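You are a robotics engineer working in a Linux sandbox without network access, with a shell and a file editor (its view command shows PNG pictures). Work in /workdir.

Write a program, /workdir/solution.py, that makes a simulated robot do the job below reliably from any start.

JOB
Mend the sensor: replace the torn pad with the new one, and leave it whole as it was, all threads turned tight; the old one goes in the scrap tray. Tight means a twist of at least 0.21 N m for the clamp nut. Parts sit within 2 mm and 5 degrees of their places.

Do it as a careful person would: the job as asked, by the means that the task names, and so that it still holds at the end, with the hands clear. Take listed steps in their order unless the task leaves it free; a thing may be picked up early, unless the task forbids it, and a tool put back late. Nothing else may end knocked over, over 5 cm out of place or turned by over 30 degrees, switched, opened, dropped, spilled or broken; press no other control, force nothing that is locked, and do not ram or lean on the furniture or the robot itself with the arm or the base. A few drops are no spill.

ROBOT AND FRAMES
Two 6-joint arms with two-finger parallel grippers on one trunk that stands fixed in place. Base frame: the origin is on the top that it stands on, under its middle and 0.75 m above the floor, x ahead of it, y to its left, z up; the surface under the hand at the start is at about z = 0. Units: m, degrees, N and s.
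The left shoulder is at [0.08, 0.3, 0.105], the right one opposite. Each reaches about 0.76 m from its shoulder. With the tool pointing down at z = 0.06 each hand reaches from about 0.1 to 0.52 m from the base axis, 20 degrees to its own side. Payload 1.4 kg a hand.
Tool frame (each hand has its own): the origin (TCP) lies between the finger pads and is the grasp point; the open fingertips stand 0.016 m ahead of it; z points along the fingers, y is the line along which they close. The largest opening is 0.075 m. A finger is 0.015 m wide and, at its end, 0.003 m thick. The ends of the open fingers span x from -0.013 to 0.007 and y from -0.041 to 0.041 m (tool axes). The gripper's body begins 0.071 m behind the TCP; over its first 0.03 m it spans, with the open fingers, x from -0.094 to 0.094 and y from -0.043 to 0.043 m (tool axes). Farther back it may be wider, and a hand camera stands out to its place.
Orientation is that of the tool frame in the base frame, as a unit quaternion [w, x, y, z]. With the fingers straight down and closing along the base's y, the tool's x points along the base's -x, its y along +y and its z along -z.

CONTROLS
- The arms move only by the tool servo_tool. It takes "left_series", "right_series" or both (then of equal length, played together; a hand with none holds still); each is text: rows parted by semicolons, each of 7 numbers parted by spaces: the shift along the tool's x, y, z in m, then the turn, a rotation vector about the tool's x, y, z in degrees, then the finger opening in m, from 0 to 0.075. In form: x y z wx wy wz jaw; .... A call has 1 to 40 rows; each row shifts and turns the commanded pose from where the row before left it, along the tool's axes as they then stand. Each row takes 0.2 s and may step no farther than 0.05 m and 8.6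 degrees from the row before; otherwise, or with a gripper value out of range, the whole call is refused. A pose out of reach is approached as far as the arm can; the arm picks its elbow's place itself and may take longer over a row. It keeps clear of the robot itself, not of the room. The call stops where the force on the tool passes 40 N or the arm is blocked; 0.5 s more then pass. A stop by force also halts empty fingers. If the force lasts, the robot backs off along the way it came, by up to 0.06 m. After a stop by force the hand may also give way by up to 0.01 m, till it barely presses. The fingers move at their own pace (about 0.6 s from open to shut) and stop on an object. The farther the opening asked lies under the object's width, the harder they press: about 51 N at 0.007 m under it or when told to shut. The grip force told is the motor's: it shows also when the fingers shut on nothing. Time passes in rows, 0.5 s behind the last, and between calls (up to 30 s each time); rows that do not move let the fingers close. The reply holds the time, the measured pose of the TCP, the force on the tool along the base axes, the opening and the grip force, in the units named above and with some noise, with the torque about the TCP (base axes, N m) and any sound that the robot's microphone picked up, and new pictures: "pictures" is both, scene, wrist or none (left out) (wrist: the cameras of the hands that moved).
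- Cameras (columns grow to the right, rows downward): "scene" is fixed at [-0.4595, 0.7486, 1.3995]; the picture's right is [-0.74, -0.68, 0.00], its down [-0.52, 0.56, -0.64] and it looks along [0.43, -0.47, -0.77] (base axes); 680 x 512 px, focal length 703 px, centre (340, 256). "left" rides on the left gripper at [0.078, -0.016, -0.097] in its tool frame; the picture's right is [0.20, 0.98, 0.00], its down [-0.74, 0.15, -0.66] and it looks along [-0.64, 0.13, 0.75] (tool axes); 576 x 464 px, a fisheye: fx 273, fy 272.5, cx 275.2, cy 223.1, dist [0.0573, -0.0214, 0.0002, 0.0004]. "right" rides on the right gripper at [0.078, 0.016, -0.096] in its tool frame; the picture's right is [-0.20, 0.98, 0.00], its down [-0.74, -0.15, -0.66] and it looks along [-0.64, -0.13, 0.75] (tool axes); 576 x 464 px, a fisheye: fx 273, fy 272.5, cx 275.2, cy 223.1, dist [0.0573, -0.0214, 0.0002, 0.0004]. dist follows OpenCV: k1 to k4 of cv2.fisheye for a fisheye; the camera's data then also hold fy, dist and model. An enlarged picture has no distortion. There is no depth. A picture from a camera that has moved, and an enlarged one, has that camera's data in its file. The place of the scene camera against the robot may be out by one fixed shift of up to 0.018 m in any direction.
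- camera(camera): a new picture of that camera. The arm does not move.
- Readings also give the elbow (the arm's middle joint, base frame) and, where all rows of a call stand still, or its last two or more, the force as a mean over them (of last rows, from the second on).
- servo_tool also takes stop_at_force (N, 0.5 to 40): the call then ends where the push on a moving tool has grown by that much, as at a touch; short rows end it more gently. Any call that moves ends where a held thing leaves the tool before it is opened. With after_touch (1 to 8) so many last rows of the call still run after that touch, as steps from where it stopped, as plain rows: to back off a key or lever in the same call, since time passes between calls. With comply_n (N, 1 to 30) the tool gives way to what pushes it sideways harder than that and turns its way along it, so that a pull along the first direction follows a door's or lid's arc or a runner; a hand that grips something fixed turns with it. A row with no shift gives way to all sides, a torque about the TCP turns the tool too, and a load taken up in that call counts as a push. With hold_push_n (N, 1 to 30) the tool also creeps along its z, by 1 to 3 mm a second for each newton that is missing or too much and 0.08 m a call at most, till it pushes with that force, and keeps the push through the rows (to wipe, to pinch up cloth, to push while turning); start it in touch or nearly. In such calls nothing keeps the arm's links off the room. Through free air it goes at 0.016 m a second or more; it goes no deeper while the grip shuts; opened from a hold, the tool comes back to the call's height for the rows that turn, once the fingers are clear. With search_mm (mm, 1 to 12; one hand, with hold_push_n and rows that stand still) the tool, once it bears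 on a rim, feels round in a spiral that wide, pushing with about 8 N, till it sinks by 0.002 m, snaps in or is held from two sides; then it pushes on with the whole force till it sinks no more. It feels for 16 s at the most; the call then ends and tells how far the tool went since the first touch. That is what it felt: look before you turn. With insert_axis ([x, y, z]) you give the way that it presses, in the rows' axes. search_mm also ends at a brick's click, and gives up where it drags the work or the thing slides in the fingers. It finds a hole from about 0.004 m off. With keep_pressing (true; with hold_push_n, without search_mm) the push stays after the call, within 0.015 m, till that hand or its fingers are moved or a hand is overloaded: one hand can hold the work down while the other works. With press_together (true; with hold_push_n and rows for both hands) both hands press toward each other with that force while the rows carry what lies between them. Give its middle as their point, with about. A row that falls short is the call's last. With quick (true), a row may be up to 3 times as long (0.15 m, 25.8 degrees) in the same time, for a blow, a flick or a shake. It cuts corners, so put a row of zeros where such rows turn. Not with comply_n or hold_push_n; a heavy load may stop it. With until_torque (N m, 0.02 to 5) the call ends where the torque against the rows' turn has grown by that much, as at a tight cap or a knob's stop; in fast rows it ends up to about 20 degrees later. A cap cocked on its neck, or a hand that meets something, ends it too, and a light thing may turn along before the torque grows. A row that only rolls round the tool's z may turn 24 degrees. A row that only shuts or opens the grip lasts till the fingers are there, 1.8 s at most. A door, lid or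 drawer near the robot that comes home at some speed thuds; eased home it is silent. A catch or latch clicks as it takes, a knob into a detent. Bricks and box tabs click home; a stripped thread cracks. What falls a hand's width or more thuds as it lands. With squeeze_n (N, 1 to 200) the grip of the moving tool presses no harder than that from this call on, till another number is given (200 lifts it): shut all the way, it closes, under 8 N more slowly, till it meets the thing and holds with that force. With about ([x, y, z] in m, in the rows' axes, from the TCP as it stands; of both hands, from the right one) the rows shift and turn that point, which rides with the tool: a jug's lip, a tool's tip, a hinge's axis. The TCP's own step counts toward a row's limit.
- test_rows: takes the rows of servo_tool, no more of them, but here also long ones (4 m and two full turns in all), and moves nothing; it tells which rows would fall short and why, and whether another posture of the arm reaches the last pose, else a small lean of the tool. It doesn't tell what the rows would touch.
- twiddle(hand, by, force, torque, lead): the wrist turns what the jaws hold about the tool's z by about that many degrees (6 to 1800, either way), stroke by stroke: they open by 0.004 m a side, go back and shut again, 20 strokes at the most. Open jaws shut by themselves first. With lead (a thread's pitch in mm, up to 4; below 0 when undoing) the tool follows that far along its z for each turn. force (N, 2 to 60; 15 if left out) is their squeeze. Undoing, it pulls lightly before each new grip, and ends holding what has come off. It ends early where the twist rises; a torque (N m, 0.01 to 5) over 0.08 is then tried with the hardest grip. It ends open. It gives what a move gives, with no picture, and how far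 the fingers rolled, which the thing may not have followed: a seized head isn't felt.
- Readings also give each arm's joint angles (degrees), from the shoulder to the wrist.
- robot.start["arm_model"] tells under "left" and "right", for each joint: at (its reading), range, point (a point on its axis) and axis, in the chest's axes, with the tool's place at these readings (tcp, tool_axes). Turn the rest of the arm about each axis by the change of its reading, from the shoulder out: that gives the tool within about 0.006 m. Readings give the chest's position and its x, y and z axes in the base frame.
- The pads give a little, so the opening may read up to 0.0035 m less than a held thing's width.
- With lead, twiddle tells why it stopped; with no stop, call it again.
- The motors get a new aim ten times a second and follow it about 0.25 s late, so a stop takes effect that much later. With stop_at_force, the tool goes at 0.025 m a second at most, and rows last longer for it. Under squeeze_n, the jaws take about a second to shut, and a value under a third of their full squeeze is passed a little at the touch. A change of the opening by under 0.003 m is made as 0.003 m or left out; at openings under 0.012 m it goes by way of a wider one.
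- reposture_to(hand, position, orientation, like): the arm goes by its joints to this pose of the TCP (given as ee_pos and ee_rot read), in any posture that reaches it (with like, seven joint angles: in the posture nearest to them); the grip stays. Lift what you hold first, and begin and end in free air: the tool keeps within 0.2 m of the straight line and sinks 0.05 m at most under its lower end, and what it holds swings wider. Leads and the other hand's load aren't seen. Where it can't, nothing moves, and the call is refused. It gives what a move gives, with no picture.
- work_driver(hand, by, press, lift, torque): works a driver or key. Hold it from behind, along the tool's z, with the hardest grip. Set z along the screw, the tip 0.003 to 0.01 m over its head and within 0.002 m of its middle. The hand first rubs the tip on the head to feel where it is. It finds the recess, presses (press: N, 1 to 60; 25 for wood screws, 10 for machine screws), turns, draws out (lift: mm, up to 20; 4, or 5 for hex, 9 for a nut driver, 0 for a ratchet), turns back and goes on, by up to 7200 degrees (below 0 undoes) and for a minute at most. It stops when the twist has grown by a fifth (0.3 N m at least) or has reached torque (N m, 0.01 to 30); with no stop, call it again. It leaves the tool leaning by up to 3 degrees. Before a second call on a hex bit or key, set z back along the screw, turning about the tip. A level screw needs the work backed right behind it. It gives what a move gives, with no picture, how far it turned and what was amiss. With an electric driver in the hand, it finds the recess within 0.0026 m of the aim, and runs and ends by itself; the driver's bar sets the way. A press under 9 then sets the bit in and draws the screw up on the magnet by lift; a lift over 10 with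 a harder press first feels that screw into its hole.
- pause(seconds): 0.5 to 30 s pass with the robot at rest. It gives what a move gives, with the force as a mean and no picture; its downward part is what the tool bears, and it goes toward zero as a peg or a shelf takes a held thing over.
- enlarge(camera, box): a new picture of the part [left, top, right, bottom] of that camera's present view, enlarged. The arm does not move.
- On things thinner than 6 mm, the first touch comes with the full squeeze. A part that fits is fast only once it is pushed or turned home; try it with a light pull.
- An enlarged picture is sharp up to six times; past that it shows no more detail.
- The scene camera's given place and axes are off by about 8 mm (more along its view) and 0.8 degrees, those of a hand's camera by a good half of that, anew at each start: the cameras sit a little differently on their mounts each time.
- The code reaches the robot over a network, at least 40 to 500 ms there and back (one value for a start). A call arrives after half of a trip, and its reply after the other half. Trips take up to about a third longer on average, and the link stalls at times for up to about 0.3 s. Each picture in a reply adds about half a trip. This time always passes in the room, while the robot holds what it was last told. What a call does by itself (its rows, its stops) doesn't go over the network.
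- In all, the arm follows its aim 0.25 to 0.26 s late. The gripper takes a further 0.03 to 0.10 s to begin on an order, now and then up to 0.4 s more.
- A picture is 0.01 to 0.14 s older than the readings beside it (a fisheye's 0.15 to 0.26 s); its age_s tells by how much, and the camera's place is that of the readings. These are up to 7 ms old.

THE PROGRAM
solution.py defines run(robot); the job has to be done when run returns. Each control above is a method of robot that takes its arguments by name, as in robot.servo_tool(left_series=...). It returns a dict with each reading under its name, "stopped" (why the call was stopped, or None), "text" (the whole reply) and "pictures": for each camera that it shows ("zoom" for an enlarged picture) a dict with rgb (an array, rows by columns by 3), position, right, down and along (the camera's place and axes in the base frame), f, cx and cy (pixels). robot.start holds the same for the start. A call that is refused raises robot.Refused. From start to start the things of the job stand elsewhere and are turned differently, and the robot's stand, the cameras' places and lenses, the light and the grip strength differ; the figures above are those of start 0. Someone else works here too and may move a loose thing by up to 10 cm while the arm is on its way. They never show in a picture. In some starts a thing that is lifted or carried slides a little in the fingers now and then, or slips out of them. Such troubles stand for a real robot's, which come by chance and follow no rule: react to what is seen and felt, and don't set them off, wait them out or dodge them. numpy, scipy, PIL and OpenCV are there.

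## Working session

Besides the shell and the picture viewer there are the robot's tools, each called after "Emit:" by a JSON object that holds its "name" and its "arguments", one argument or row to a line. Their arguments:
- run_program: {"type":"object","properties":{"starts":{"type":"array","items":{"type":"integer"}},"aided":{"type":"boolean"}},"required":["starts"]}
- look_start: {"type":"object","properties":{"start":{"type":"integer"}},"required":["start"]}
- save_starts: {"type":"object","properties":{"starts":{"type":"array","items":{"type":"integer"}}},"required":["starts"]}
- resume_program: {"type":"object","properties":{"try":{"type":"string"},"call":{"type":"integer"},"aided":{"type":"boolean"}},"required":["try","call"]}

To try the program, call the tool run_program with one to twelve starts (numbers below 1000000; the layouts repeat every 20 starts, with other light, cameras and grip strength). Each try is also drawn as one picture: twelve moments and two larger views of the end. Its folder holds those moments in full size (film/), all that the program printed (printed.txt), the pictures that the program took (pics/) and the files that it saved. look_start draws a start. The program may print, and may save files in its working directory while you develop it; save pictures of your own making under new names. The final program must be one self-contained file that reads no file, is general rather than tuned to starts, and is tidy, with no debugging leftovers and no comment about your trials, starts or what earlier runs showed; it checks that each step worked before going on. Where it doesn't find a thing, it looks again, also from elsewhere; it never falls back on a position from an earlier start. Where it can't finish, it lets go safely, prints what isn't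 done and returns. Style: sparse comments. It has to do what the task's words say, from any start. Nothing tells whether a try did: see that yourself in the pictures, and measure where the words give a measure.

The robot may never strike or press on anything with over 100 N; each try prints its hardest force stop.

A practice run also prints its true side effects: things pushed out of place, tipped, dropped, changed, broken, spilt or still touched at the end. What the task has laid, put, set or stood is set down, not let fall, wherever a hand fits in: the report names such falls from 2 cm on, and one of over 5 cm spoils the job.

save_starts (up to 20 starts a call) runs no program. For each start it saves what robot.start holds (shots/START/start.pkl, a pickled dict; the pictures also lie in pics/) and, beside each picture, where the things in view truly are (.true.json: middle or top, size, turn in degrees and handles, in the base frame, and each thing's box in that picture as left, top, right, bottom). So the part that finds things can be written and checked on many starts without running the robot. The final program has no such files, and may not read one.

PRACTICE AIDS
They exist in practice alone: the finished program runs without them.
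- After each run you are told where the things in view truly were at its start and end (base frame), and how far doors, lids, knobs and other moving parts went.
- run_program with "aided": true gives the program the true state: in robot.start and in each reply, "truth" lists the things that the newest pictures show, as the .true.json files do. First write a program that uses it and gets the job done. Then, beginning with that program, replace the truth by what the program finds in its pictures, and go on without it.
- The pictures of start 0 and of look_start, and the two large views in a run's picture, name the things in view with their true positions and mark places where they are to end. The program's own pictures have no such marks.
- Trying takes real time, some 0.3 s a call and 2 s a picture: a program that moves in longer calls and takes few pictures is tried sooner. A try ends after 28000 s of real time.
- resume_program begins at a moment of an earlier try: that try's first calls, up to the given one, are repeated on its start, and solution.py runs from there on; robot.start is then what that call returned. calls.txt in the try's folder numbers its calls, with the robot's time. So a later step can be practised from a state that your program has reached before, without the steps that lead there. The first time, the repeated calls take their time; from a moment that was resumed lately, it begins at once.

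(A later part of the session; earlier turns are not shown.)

View /workdir/pics/m.png

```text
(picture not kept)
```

```bash
cd /workdir; cat src/40_hand.py
```

```text
# ---------------------------------------------------------------- one arm

JOINTS = [0, 1, 3, 4, 5, 6]
OPEN, TRAVEL = 0.075, 0.118
SLACK = np.repeat([1.5 * MM, 1.2 * DEG], 3)
STICTION = np.radians([0.7, 0.7, 0.7, 1.5, 1.5, 2.5])


class Hand:
    """Moves one arm in the frame of the table, correcting its readings by what its camera saw."""

    def __init__(self, robot, name):
        self.robot, self.name = robot, name
        start, model = robot.start, robot.start['arm_model'][name]
        chest = pose(start['chest position'], np.array(start['chest axes']).T)
        self.zero = np.radians(model['at'])[JOINTS]
        self.limits = np.radians(model['range'])[JOINTS]
        self.points = apply(chest, model['point'])[JOINTS]
        self.axes = unit(np.array(model['axis'])[JOINTS] @ chest[:3, :3].T)
        self.tool = chest @ pose(model['tcp'], Rotation.from_matrix(np.array(model['tool_axes']).T).as_matrix())
        self.base = self.points[0, :2]
        self.errors, self.offset, self.sightings = np.zeros(10), np.zeros(6), []
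        self.note(start)
        self.command, self.jaw, self.held = self.read, OPEN, None
        self.drag = {way: deque([2.5], 3) for way in (-1, 1)}
        self.roll_drag = deque([0.1], 9)
        self.home = self.facing((self.base[0] + 0.16, self.base[1] * 1.45, 0.16))
        self.lens = Picture(start['pictures'][name])
        self.given_mount = self.mount = inv(self.read) @ self.lens.given

    def note(self, reply):
        q = reply[self.name + '_ee_rot']
        self.read = pose(reply[self.name + '_ee_pos'], Rotation.from_quat([*q[1:], q[0]]).as_matrix())
        self.width, self.squeeze = reply[self.name + '_width'], reply[self.name + '_grip_force']
        self.force = np.array(reply[self.name + '_contact_force'])
        self.torque = np.array(reply[self.name + '_torque'])
        return reply

    def chain(self, joints):
        """The tool's pose and the Jacobian at the TCP."""
        T, axes, points = np.eye(4), [], []
        for axis, point, turn in zip(self.axes, self.points, joints - self.zero):
            axes.append(T[:3, :3] @ axis)
            points.append(apply(T, point))
            R = cv2.Rodrigues(axis * turn)[0]
            T = T @ pose(point - R @ point, R)
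        T = T @ self.tool
        return T, np.c_[np.cross(axes, T[:3, 3] - np.array(points)), axes].T

    def azimuth(self, T):
        return np.arctan2(*(T[:2, 3] - self.base)[::-1]) / DEG

    def room(self, T):
        """How far the wrist keeps from the arm's base."""
        return np.linalg.norm(apply(T, [0, 0, -0.19])[:2] - self.base)

    def facing(self, p, roll=0.0):
        """Fingers down at a point, with the wrist turned from its middle by roll."""
        return downward(p, self.azimuth(pose(p)) + roll)

    def solve(self, T):
        joints = self.zero.copy()
        joints[0] = self.azimuth(T) * DEG * np.sign(self.axes[0, 2])
        joints[5] = wrap(heading(T) - self.azimuth(T)) * DEG * np.sign(self.axes[5, 2])
        for _ in range(30):
            now, J = self.chain(joints)
            miss = difference(T, now)
            if abs(miss).max() < 1e-6:
                return joints
            step = np.linalg.solve(J.T @ J + 1e-6 * np.eye(6), J.T @ miss)
            joints = joints + step / max(1.0, abs(step).max() / 0.4)
        return None

    def modelled(self, joints, errors):
        return pose(errors[6:9], yaw=errors[9] / DEG) @ self.chain(joints + errors[:6])[0]

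    def corrected(self, joints):
        return displaced(self.modelled(joints, self.errors), self.offset)

    @property
    def pose(self):
        return self.corrected(self.solve(self.read))

    @property
    def aim(self):
        return self.corrected(self.solve(self.command))

    def joints_for(self, T):
        joints = self.solve(inv(pose(self.errors[6:9], yaw=self.errors[9] / DEG)) @ displaced(T, -self.offset))
        return None if joints is None else joints - self.errors[:6]

    def margin(self, T):
        """Degrees left to the nearest joint limit."""
        joints = self.joints_for(T)
        if joints is None:
            return -90.0
        return min((joints - self.limits[:, 0]).min(), (self.limits[:, 1] - joints).min()) / DEG

    def leaned(self, T, angle):
        """T with the fingers swung away from the arm's base."""
        axis = apply(pose(yaw=self.azimuth(T)), [0, -1, 0])
        return displaced(T, np.r_[0, 0, 0, axis * angle * DEG])

    def command_for(self, T):
        """The command that brings the tool to T, leaning outward where the wrist cannot bend enough."""
        for _ in range(25):
            joints = self.joints_for(T)
            excess = 10.0 if joints is None else (joints[3] - self.limits[3, 1]) / DEG + 2
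            if excess <= 0:
                break
            T = self.leaned(T, excess * 0.4 + 0.05)
        if self.margin(T) < 1.2:
            raise Retry('a place is out of the %s arm\'s reach' % self.name)
        return self.chain(joints)[0]

    def learn(self, picture, T, place):
        """Refit the joints' errors to a thing at a known place, seen at T; the rest becomes an offset."""
        seen = place @ inv(T) @ inv(self.mount)
        others = [item for item in self.sightings if abs(item[0] - picture.joints).max() > 6 * DEG]
        self.sightings = others[-11:] + [(picture.joints, seen)]
        sigma = np.repeat([1 * MM, 0.35 * DEG], 3)
        prior = np.r_[[2.5 * DEG] * 6, 15 * MM, 15 * MM, 2 * MM, 3 * DEG]

        def misfit(errors):
            return np.concatenate([difference(tool, self.modelled(joints, errors)) / sigma
                                   for joints, tool in self.sightings] + [errors / prior])
        self.errors = least_squares(misfit, self.errors, x_scale=prior, max_nfev=4).x
        self.offset = difference(seen, self.modelled(picture.joints, self.errors))
        picture.pose = seen @ self.mount

    def send(self, commands, **options):
        """Play commanded poses as rows."""
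        rows, last, most_turn = [], self.command, (24 if options.get('quick') else 8.4) * DEG
        for T in commands:
            x, first = untwist(inv(last) @ T), last
            n = int(max(np.linalg.norm(x[:3]) / 0.045, np.linalg.norm(x[3:]) / most_turn)) + 1
            for k in range(1, n + 1):
                row = untwist(inv(last) @ first @ twist(x * k / n))
                rows.append(' '.join('%.6f' % v for v in (*row[:3], *row[3:] / DEG, self.jaw)))
                last = first @ twist(x * k / n)
        for first in range(0, len(rows), 40):
            options[self.name + '_series'] = ';'.join(rows[first:first + 40])
            reply = self.note(self.robot.servo_tool(**options))
            self.command = self.read if reply['stopped'] else last
            if self.held and not self.gripping:
                part, self.held = self.held, None
                part.pose, part.doubted = self.pose @ part.hold, True
                raise Retry('the %s slipped out of the fingers' % part.name)
            if reply['stopped']:
                raise Retry('the %s arm was stopped: %s' % (self.name, reply['stopped']))

    @property
    def gripping(self):
        return self.width > self.jaw + 0.6 * MM and self.squeeze > 3

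    def line(self, start, goal, step):
        """Poses along a line that bends round the arm's base; the wrist turns the way that its joint allows."""
        first, last = (pose(yaw=-self.azimuth(T)) @ pose(R=T[:3, :3]) for T in (start, goal))
        roll = heading(last) - heading(first)
        lean = untwist(inv(pose(yaw=roll) @ first) @ last)[3:]
        shift, nearest = (goal - start)[:3, 3], min(0.2, self.room(start), self.room(goal))
        n = int(max(np.linalg.norm(shift) / step, np.hypot(roll, np.linalg.norm(lean) / DEG) / 7.5)) + 1
        path = []
        for k in np.arange(1, n + 1) / n:
            p = start[:3, 3] + shift * k
            T = pose(p, yaw=self.azimuth(pose(p)) + roll * k) @ first @ twist(np.r_[0, 0, 0, lean * k])
            for _ in range(3):
                T[:2, 3] += unit(p[:2] - self.base) * max(nearest - self.room(T), 0.0)
            path.append(T)
        return path

    def follow(self, path, **options):
        self.send([self.command_for(T) for T in path], **options)

    def move(self, goal, step=0.03, rest=2, raised=lambda T: T):
        """Move through free air. What the arm then lacks, beyond its slack, is booked to the command."""
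        shift = difference(goal, self.aim)[:3]
        self.follow([raised(T) for T in self.line(self.aim, goal, step)] + [goal] * rest)
        lag = untwist(inv(self.command) @ self.read)
        self.command = self.command @ twist(lag - np.clip(lag, -SLACK, SLACK))
        if abs(shift[2]) > max(0.008, 2 * np.hypot(*shift[:2])):
            self.drag[np.sign(shift[2])].append(-np.sign(shift[2]) * self.force[2])

    def travel(self, goal, floor=lambda T: TRAVEL):
        """Straight up, across no lower than floor tells for each pose, and straight down."""
        def raised(T):
            return lifted(T, max(floor(T) - T[2, 3], 0))
        if np.linalg.norm(difference(goal, self.aim) * [1, 1, 0, 0.05, 0.05, 0.05]) > 0.02:
            if floor(self.aim) > self.aim[2, 3] + 3 * MM:
                self.move(raised(self.aim), 0.008, 1)
            self.move(raised(goal), 0.02 if self.held else 0.03, 2, raised)
            if goal[2, 3] >= floor(goal):
                return
        self.move(goal, 0.008)

    def withdraw(self):
        if np.linalg.norm((self.aim - self.home)[:3, 3]) > 0.04:
            self.travel(self.home)

    def nudge(self, x):
        """Shift and turn the command by x, given in the table's axes."""
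        goal = displaced(self.aim, x)
        self.follow(self.line(self.aim, goal, 0.003) + [goal])

    def settle(self, T, within=0.5 * MM, tries=6):
        """Close in on T against the joints' friction, but not against something under the fingers."""
        for _ in range(tries):
            x = difference(T, self.pose)
            if self.force[2] > np.median(self.drag[-1]) + 9:
                self.nudge([0, 0, np.clip(-x[2], 0.003, 0.008), 0, 0, 0])
                break
            if np.linalg.norm(x[:3]) < within and np.linalg.norm(x[3:]) < 0.3 * DEG + within * 8:
                break
            if np.linalg.norm(difference(self.aim, self.pose)[:3]) > 10 * MM:
                raise Retry('the %s hand met something' % self.name)
            self.nudge(x * 0.9)

    def close_in(self, T):
        """Come to T as if from above, so that friction holds each joint back as it will on the way down."""
        goal = displaced(self.aim, difference(T, self.pose))
        joints, above = (self.solve(self.command_for(lifted(goal, dz))) for dz in (0, 3 * MM))
        away = above + np.where(above > joints - 0.03 * DEG, STICTION, -STICTION)
        away = np.clip(away, self.limits[:, 0] + DEG, self.limits[:, 1] - DEG)
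        self.send([self.chain(joints + (away - joints) * k)[0] for k in (0.5, 1, 1, 0.6, 0.3, 0.1, 0, 0)])

    def feel(self, way, limit, step=2 * MM):
        """Go up (1) or down (-1) until something holds the hand back; tells whether it did."""
        start, behind = self.pose[2, 3], 0.0
        while way * (self.pose[2, 3] - start) < limit:
            z = self.pose[2, 3]
            self.nudge([0, 0, way * step, 0, 0, 0])
            behind = max(behind + step - way * (self.pose[2, 3] - z), 0.0)
            if behind > 8 * MM or behind > 1.2 * MM and -way * self.force[2] > np.median(self.drag[way]) + 4:
                return True
        return False

    def wiggle(self, centre, radius):
        """Rub a circle round a pose, turning to and fro, at the present height."""
        centre = lifted(centre, self.aim[2, 3] - centre[2, 3])
        path = [displaced(centre, radius * np.array([np.cos(a), np.sin(a), 0, 0, 0, 14 * np.sin(0.6 * a)]))
                for a in np.arange(14) * np.pi / 4]
        self.follow(path + [centre, centre])

    def relax(self):
        """Take the sideways strain off what the hand holds."""
        self.nudge(difference(self.pose, self.aim) * [0.7, 0.7, 0.4, 0.5, 0.5, 0.5])

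    def viewpoint(self, point, height=0.16):
        """A tool pose from which the camera has a free view of a point."""
        azimuth, distance = self.azimuth(pose(point)), np.linalg.norm(point[:2] - self.base)
        radius = np.clip(distance - 0.02, 0.17, 0.35)
        lean = np.arctan2(distance - radius + 0.08, height + 0.1 - point[2]) / DEG - 27
        return self.leaned(self.facing(apply(pose((*self.base, 0), yaw=azimuth), [radius, 0, height])), max(lean, 0))

    def grip(self, jaw):
        self.jaw = jaw
        self.send([self.command])

    def look(self, point=None, radius=None):
        """A picture from the hand's camera, enlarged to the surroundings of a point if one is given."""
        if point is None:
            data = self.robot.camera(camera=self.name)['pictures'][self.name]
        else:
            P = apply(inv(self.pose @ self.mount), point)
            half = np.clip(self.lens.f[0] * radius / np.linalg.norm(P), 50, 180)
            middle = np.clip(self.lens.project(P), half, self.lens.size - half)
            box = [int(v) for v in (*(middle - half), *(middle + half))]
            data = self.robot.enlarge(camera=self.name, box=box)['pictures']['zoom']
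        return self.prepare(data)

    def prepare(self, data):
        picture = Picture(data)
        picture.joints = self.solve(self.read)
        picture.pose = self.corrected(picture.joints) @ self.mount
        for hull in (on_finger(FINGER_HULL, -1, self.width), on_finger(FINGER_HULL, 1, self.width), GRIPPER_HULL):
            picture.block(apply(inv(self.mount), np.array(hull) * MM))
        return picture

    def find_fingers(self):
        """Tell from the fingers' outlines how the camera sits on the hand."""
        picture = self.look(apply(self.pose, [0, 0, 0.005]), 0.06)
        picture.blocked[:] = 0
        model, guess = finger_model(self.width), inv(self.given_mount)
        starts = [guess @ pose(np.array([x, y, z]) * MM)
                  for x, z in ((0, 0), (4, 4), (-4, -4), (4, -4), (-4, 4)) for y in (-4, 0, 4)]
        rough = [Match(picture, model, T, spread(5, 5, 0.05, 0.05), (14, 7, 3)) for T in starts]
        match = Match(picture, model, max(rough, key=lambda m: m.quality).T, spread(3, 3, 0.3, 0.3), (4, 2, 2))
        if match.quality < 0.7:
            return False
        self.mount = inv(match.T)
        return True
```

```bash
cd /workdir; d=runs/033_start172/pics; python dev/mont.py pics/m.png 4 330 $d/724_zoom.png $d/738_zoom.png $d/788_zoom.png $d/1030_right.png $d/1106_right.png $d/1117_zoom.png $d/1119_zoom.png $d/1121_right.png $d/1124_zoom.png $d/1126_zoom.png $d/1137_zoom.png $d/1266_zoom.png; sed -n 1,200p src/30_models.py | head -40; grep -n "def corners" -A8 src/*.py; grep -n "WRIST =" -B3 -A4 src/*.py
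```

```text
# ---------------------------------------------------------------- shapes (mm)

STUD_X, THREAD_TURNS, THREAD_PITCH = 46.0, 6.0, 1.0
POCKET_FLOOR, BODY_TOP, FRAME_TOP, THREAD_TOP, STUD_TOP = 43.0, 47.5, 55.5, 61.5, 64.5
FRAME_HEIGHT, NUT_BOSS, NUT_HEIGHT, FLANGE, PAD_HEIGHT, TRAY_FLOOR = 8.0, 4.6, 15.0, 3.7, 18.0, 4.0
DOTS, DOT_PITCH, DOT_RADIUS = np.array([9, 7]), np.array([4.0, 3.688]), 0.6
TIP = 16.0

PLATE = Prism(159.7, 109.7, 2, 0, 14)
BODY = Prism(119.9, 47.9, 1.5, 16.6, 46.7)


@lru_cache
def frame_model(z=0.0, weight=1.0, holes=True):
    slab = Prism(119.9, 53.9, 3, z, z + FRAME_HEIGHT - 0.5)
    edges = [Rim(slab, 'far', BLUE, weight), Rim(slab, 'foot', BLUE, weight)]
    edges.append(Rim(Prism(119.4, 53.4, 3, z, z + FRAME_HEIGHT - 0.2), 'near', BLUE, weight / 2))
    edges.append(Rim(Prism(41.6, 31.4, 0, z, z + FRAME_HEIGHT), 'near', NOT_BLUE, weight))
    if holes:
        edges += [Rim(disc(7.4, z, z + FRAME_HEIGHT, (x, 0)), 'top', ANY, step=1) for x in (-STUD_X, STUD_X)]
    return Model(edges, [slab])


@lru_cache
def nut_model(z=0.0, x=0.0):
    knob, boss = disc(27.35, z + NUT_BOSS, z + NUT_HEIGHT, (x, 0)), disc(14.9, z - 0.3, z + NUT_BOSS, (x, 0))
    edges = [Rim(disc(6.7, z - 0.3, z + NUT_HEIGHT, (x, 0)), 'face', ANY, step=1), Rim(boss, 'foot', ANY, 0.5, 1.5)]
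    edges += [Rim(knob, part, ANY, 0.5, 1.5) for part in ('top', 'foot', 'face')]
    edges += [Flank(knob, ANY, 0.5), Flank(disc(16, z, z + NUT_BOSS, (x, 0)), ANY, 0.5, 1)]
    return Model(edges, [knob, boss])


@lru_cache
def pad_model():
    flange, gel = Prism(50, 40, 0, 0, FLANGE), Prism(39.5, 29.5, 3, FLANGE, PAD_HEIGHT - 0.5)
    edges = [Rim(flange, part, ANY, 0.7) for part in ('top', 'foot')] + [Rim(gel, 'top', ANY, 0.7)]
    return Box(edges, [flange, gel])


@lru_cache
src/20_vision.py:79:    def corners(self):
src/20_vision.py-80-        xy = self.outline(4 * MM)[0]
src/20_vision.py-81-        return np.vstack([np.c_[xy, np.full(len(xy), z)] for z in (self.bottom, self.top)])
src/20_vision.py-82-
src/20_vision.py-83-
src/20_vision.py-84-def disc(diameter, bottom, top, at=(0, 0)):
src/20_vision.py-85-    return Prism(diameter, diameter, diameter / 2, bottom, top, at)
src/20_vision.py-86-
src/20_vision.py-87-
src/30_models.py-61-FINGER_HULL = FINGER_FRONT + FINGER_BACK + [(7, 0, 16), (7, 24, -50), (7, 24, -72), (7, 0, -72), (-40, 0, -25),
src/30_models.py-62-                                            (-55, 0, -43), (-75, 0, -66), (-75, 24, -72)]
src/30_models.py-63-GRIPPER_HULL = [(x, y, z) for x in (-94, 8) for y in (-60, 60) for z in (-60, -140)]
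src/30_models.py:64:WRIST = np.array([(x, y, z) for y in np.linspace(-43, 43, 5)
src/30_models.py-65-                  for x, z in [(-135, -120), (-115, -95)] + [(x, -71) for x in np.linspace(-94, 94, 9)]]) * MM
src/30_models.py-66-
src/30_models.py-67-
src/30_models.py-68-def on_finger(points, side, width):
```

View /workdir/pics/m.png

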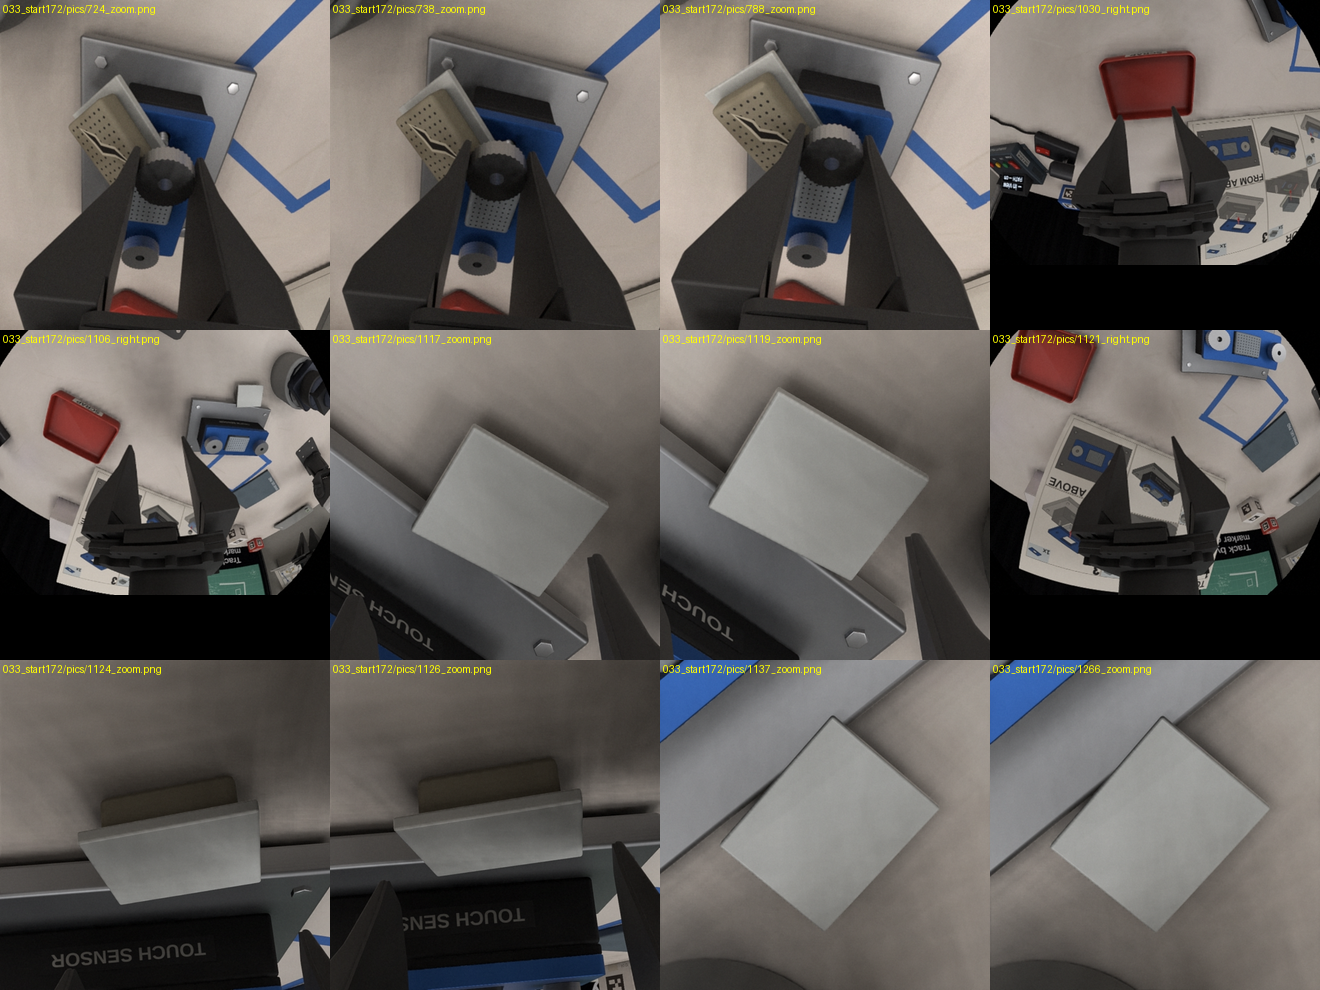

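```bash
cd /workdir; cat dev/stub.sh; cat dev/drops3.py; cat dev/drops2.py | head -50; sed -n 1,60p dev/full.py; sed -n 55,82p src/20_vision.py
```

```text
#!/bin/bash
# stub.sh MODULE [RUN CALL]
A=""; [ -n "$2" ] && A=",'$2',$3"
cat > /workdir/solution.py <<F
import sys
sys.path[:0]=['/workdir/dev','/workdir']
import harness, $1
def run(robot): harness.go(robot,$1.run$A)
F
"""Dev only: lets go of the new pad or a nut on purpose beside the sensor, and has the program recover it."""
import sol, full, numpy as np
from full import log, name, trace
from sol import *
from drops import until
def truth(robot,what):
    r=robot.camera(camera='scene')
    log('TRUTH',[(t['centre'],t['tilt']) for t in r.get('truth',[]) if t['name']==what])
def run(robot):
    full.R[0]=robot; job=Job(robot)
    rng=np.random.default_rng(int(abs(robot.start['pictures']['scene']['rgb'].astype(float).sum()))%100000)
    until(job,lambda:job.new.pose is not None,job.prepare)
    pad=job.new
    for k in range(3):
        until(job,lambda:job.holder(pad),lambda:job.lift(pad))
        hand=job.holder(pad)
        for _ in range(3000):
            p=np.array([rng.choice([-1,1])*rng.uniform(0.0,.095),rng.choice([-1,1])*rng.uniform(0.0,.07),.084])
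            T=job.sensor.pose@pose(p,yaw=rng.uniform(0,360))@inv(pad.hold)
            if -0.002<PLATE.distance(p[:2])<0.008 and job.ease(hand,T)>3: break
        log('=== DROP',k,name(p))
        try:
            job.go(hand,T); hand.grip(hand.width+.02)
        except Retry as e: print('dropped:',e)
        robot.pause(seconds=3); t0=robot.clock
        truth(robot,'pad')
        try:
            until(job,lambda:not pad.tipped and not job.in_the_way(pad),lambda:job.stand_up(pad))
        except Failed as e:
            print('FAILED:',e); truth(robot,'pad'); break
        log('=== RECOVERED in %.0f s'%(robot.clock-t0),name(pad.pose)); truth(robot,'pad')
    job.leave(); log('END')
"""Dev only: the real job, but the frame and the pads are let go on their way; the nuts are tried at the end."""
import sol, full, numpy as np
from full import log, name
from sol import *
BUDGET={'clamp frame':5,'torn pad':2,'new pad':3}; rng=[None]; busy=[0]
_go=Job.go
def truth(robot,what):
    r=robot.camera(camera='scene'); what={'new pad':'pad'}.get(what,what)
    log('TRUTH',[(t['name'],t['centre'],t['tilt']) for t in r.get('truth',[]) if t['name'] in (what,'touch sensor')])
def go(job,hand,goal):
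    part=hand.held
    if part and BUDGET.get(part.name,0)>(3 if part is job.frame and not job.new.seated else 0) and np.linalg.norm((goal-hand.aim)[:2,3])>0.06:
        path=hand.line(hand.aim,goal,0.005)
        d=np.array([np.linalg.norm((T-job.sensor.pose)[:2,3]) for T in path])
        if d.min()<0.1 and goal[2,3]<0.11 or d.min()<0.05:
            BUDGET[part.name]-=1
            T=path[rng[0].choice(np.nonzero(d<0.11)[0])]; T=lifted(T,job.floor(part,T)-T[2,3])
            log('=== DROP',part.name,name(inv(job.sensor.pose)@T@part.hold))
            _go(job,hand,T)
            try: hand.grip(min(hand.width+0.015,OPEN))
            finally: hand.robot.pause(seconds=2); truth(hand.robot,part.name)
    _go(job,hand,goal)
Job.go=go
_check=Job.check
def check(job):
    for nut in job.nuts:
        hand=job.hand_for(nut); last,first=job.swing(hand,nut)
        job.reach_nut(nut,hand,-1); job.regrip(hand,nut,first,NUT_FIRM)
        log('=== RETRY TWIST')
        for k in range(1,5):
            job.stroke(hand,nut,first-2*k)
        hand.nudge([0,0,0,0,0,difference(hand.pose,hand.aim)[5]]); hand.grip(NUT_OPEN); hand.move(lifted(hand.aim,0.024),0.005)
    _check(job)
Job.check=check
def run(robot):
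    rng[0]=np.random.default_rng(int(abs(robot.start['pictures']['scene']['rgb'].astype(float).sum()))%100000)
    full.run(robot)
"""Dev only: runs sol.Job with tracing."""
import traceback, sol, functools, time, cv2, numpy as np
from dbg import *
R=[None]; D=[0]; LAST=[]; N=[0]
def name(a):
    if isinstance(a,(sol.Thing,sol.Hand)): return a.name+(('+' if a.seat[0,3]>0 else '-') if isinstance(a,sol.Nut) else '')
    if isinstance(a,np.ndarray) and a.shape==(4,4): return '[%.1f %.1f %.1f y%.1f t%.1f]'%(*a[:3,3]*1000,yaw_of(a),tilt_of(a))
    if isinstance(a,np.ndarray): return str(a.round(3))
    if isinstance(a,(list,tuple)): return '('+','.join(name(x) for x in a[:3])+')' if len(a)<4 else '(..)'
    if isinstance(a,(float,np.floating)): return '%.4g'%a
    if isinstance(a,sol.Picture): return 'pic'
    return str(a)
def log(*a): print('%4d %6.1f'%(R[0].n,R[0].clock),' '*D[0]+' '.join(str(x) for x in a))
def st(h): return 'at %s lag %s w %.1f F %s M %s'%(name(h.pose@DOWN),sx(difference(h.aim,h.pose)).round(1),h.width*1000,h.force,h.torque)
def trace(cls,n,before=True,after=None):
    f=getattr(cls,n)
    @functools.wraps(f)
    def g(self,*a,**k):
        if before: log(n,*[name(x) for x in a])
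        D[0]+=1
        try: r=f(self,*a,**k)
        except (sol.Retry,sol.Failed): raise
        except Exception: traceback.print_exc(file=__import__('sys').stdout); raise
        finally: D[0]-=1
        if after: log(n,*([] if before else [name(x) for x in a]),'->',name(r) if r is not None else '',after(self,a,r))
        return r
    setattr(cls,n,g)
for n in 'stand_up find take park set_down insert undo do_up start_thread wake remove scrap fit fasten leave release find_room check'.split():
    if hasattr(sol.Job,n): trace(sol.Job,n)
trace(sol.Job,'pending',False); trace(sol.Job,'recover',False); trace(sol.Job,'prepare',False)
for n in 'plan inspect comes_off hand_for'.split(): trace(sol.Job,n,False,lambda s,a,r:'')
trace(sol.Job,'stroke',False,lambda s,a,r:'eng %.2f '%a[1].engaged+st(a[0]))
for n in 'feel settle wiggle close_in'.split(): trace(sol.Hand,n,False,lambda s,a,r:st(s))
trace(sol.Hand,'find_fingers',False,lambda s,a,r:show(inv(s.given_mount)@s.mount))
_grip=sol.Hand.grip
def grip(s,jaw):
    _grip(s,jaw)
    if s.gripping: log('grip %.1f'%(jaw*1000),st(s))
sol.Hand.grip=grip
_init=sol.Match.__init__
def init(s,*a,**k): _init(s,*a,**k); LAST.append(s)
sol.Match.__init__=init
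_see=sol.Job.see
def see(s,hand,thing,guess,doubt):
    LAST.clear(); t=time.process_time(); pic,T=_see(s,hand,thing,guess,doubt)
    m=max(LAST,key=lambda m:m.count) if LAST else None
    mid=pose((0,0,thing.shape.top))
    log('see',hand.name[0],name(thing),doubt,'q %.2f n %d'%(m.quality,m.count) if m else '','NONE' if T is None else 'innov %s'%show(inv(guess@mid)@pic.pose@T@mid).round(1),'' if T is None else name(pic.pose@T),'cpu %.1f'%(time.process_time()-t))
    im=draw(m) if m else pic.rgb.astype(np.uint8).copy()
    if not m and T is not None:
        for u in pic.project(apply(T,thing.shape.corners()[:len(thing.shape.corners())//2])): cv2.circle(im,tuple(u.round().astype(int).tolist()),2,(0,255,0),-1)
    cv2.imwrite('s%04d.jpg'%R[0].n,im[...,::-1],[cv2.IMWRITE_JPEG_QUALITY,85])
    return pic,T
sol.Job.see=see
def run(robot):
    R[0]=robot; sol.run(robot); log('END')
        for k, corner in enumerate([(1, 1), (-1, 1), (-1, -1), (1, -1)]):
            n = max(int(self.radius * np.pi / 2 / step), 0 if core.max() > 1e-6 else 4)
            a = (k + (np.arange(n) + 0.5) / max(n, 1)) * np.pi / 2
            arc = np.c_[np.cos(a), np.sin(a)]
            out = np.round([np.cos((k + 1) * np.pi / 2), np.sin((k + 1) * np.pi / 2)])
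            along = np.array([-out[1], out[0]]) * core
            n = int(2 * np.linalg.norm(along) / step)
            side = np.outer((np.arange(n) + 0.5) / max(n, 1) * 2 - 1, along)
            points += [core * corner + self.radius * arc, out * self.half + side]
            normals += [arc, np.tile(out, (n, 1))]
        return np.vstack(points) + self.at, np.vstack(normals)

    def distance(self, xy):
        q = abs(xy - self.at) - self.half + self.radius
        return np.linalg.norm(np.maximum(q, 0), axis=-1) + np.minimum(q.max(-1), 0) - self.radius

    def hides(self, P, eye, grow):
        d = eye - P
        t = (np.array([self.bottom, self.top]) - P[:, 2:]) / np.where(abs(d[:, 2:]) < 1e-9, 1e-9, d[:, 2:])
        t = np.clip(np.sort(t, 1), 0, 1)
        steps = t[:, :1] + (t[:, 1:] - t[:, :1]) * np.linspace(0, 1, 12)
        gap = self.distance(P[:, None, :2] + steps[..., None] * d[:, None, :2]).min(1)
        return (t[:, 1] > t[:, 0] + 1e-4) & (gap < grow)

    def corners(self):
        xy = self.outline(4 * MM)[0]
        return np.vstack([np.c_[xy, np.full(len(xy), z)] for z in (self.bottom, self.top)])
```

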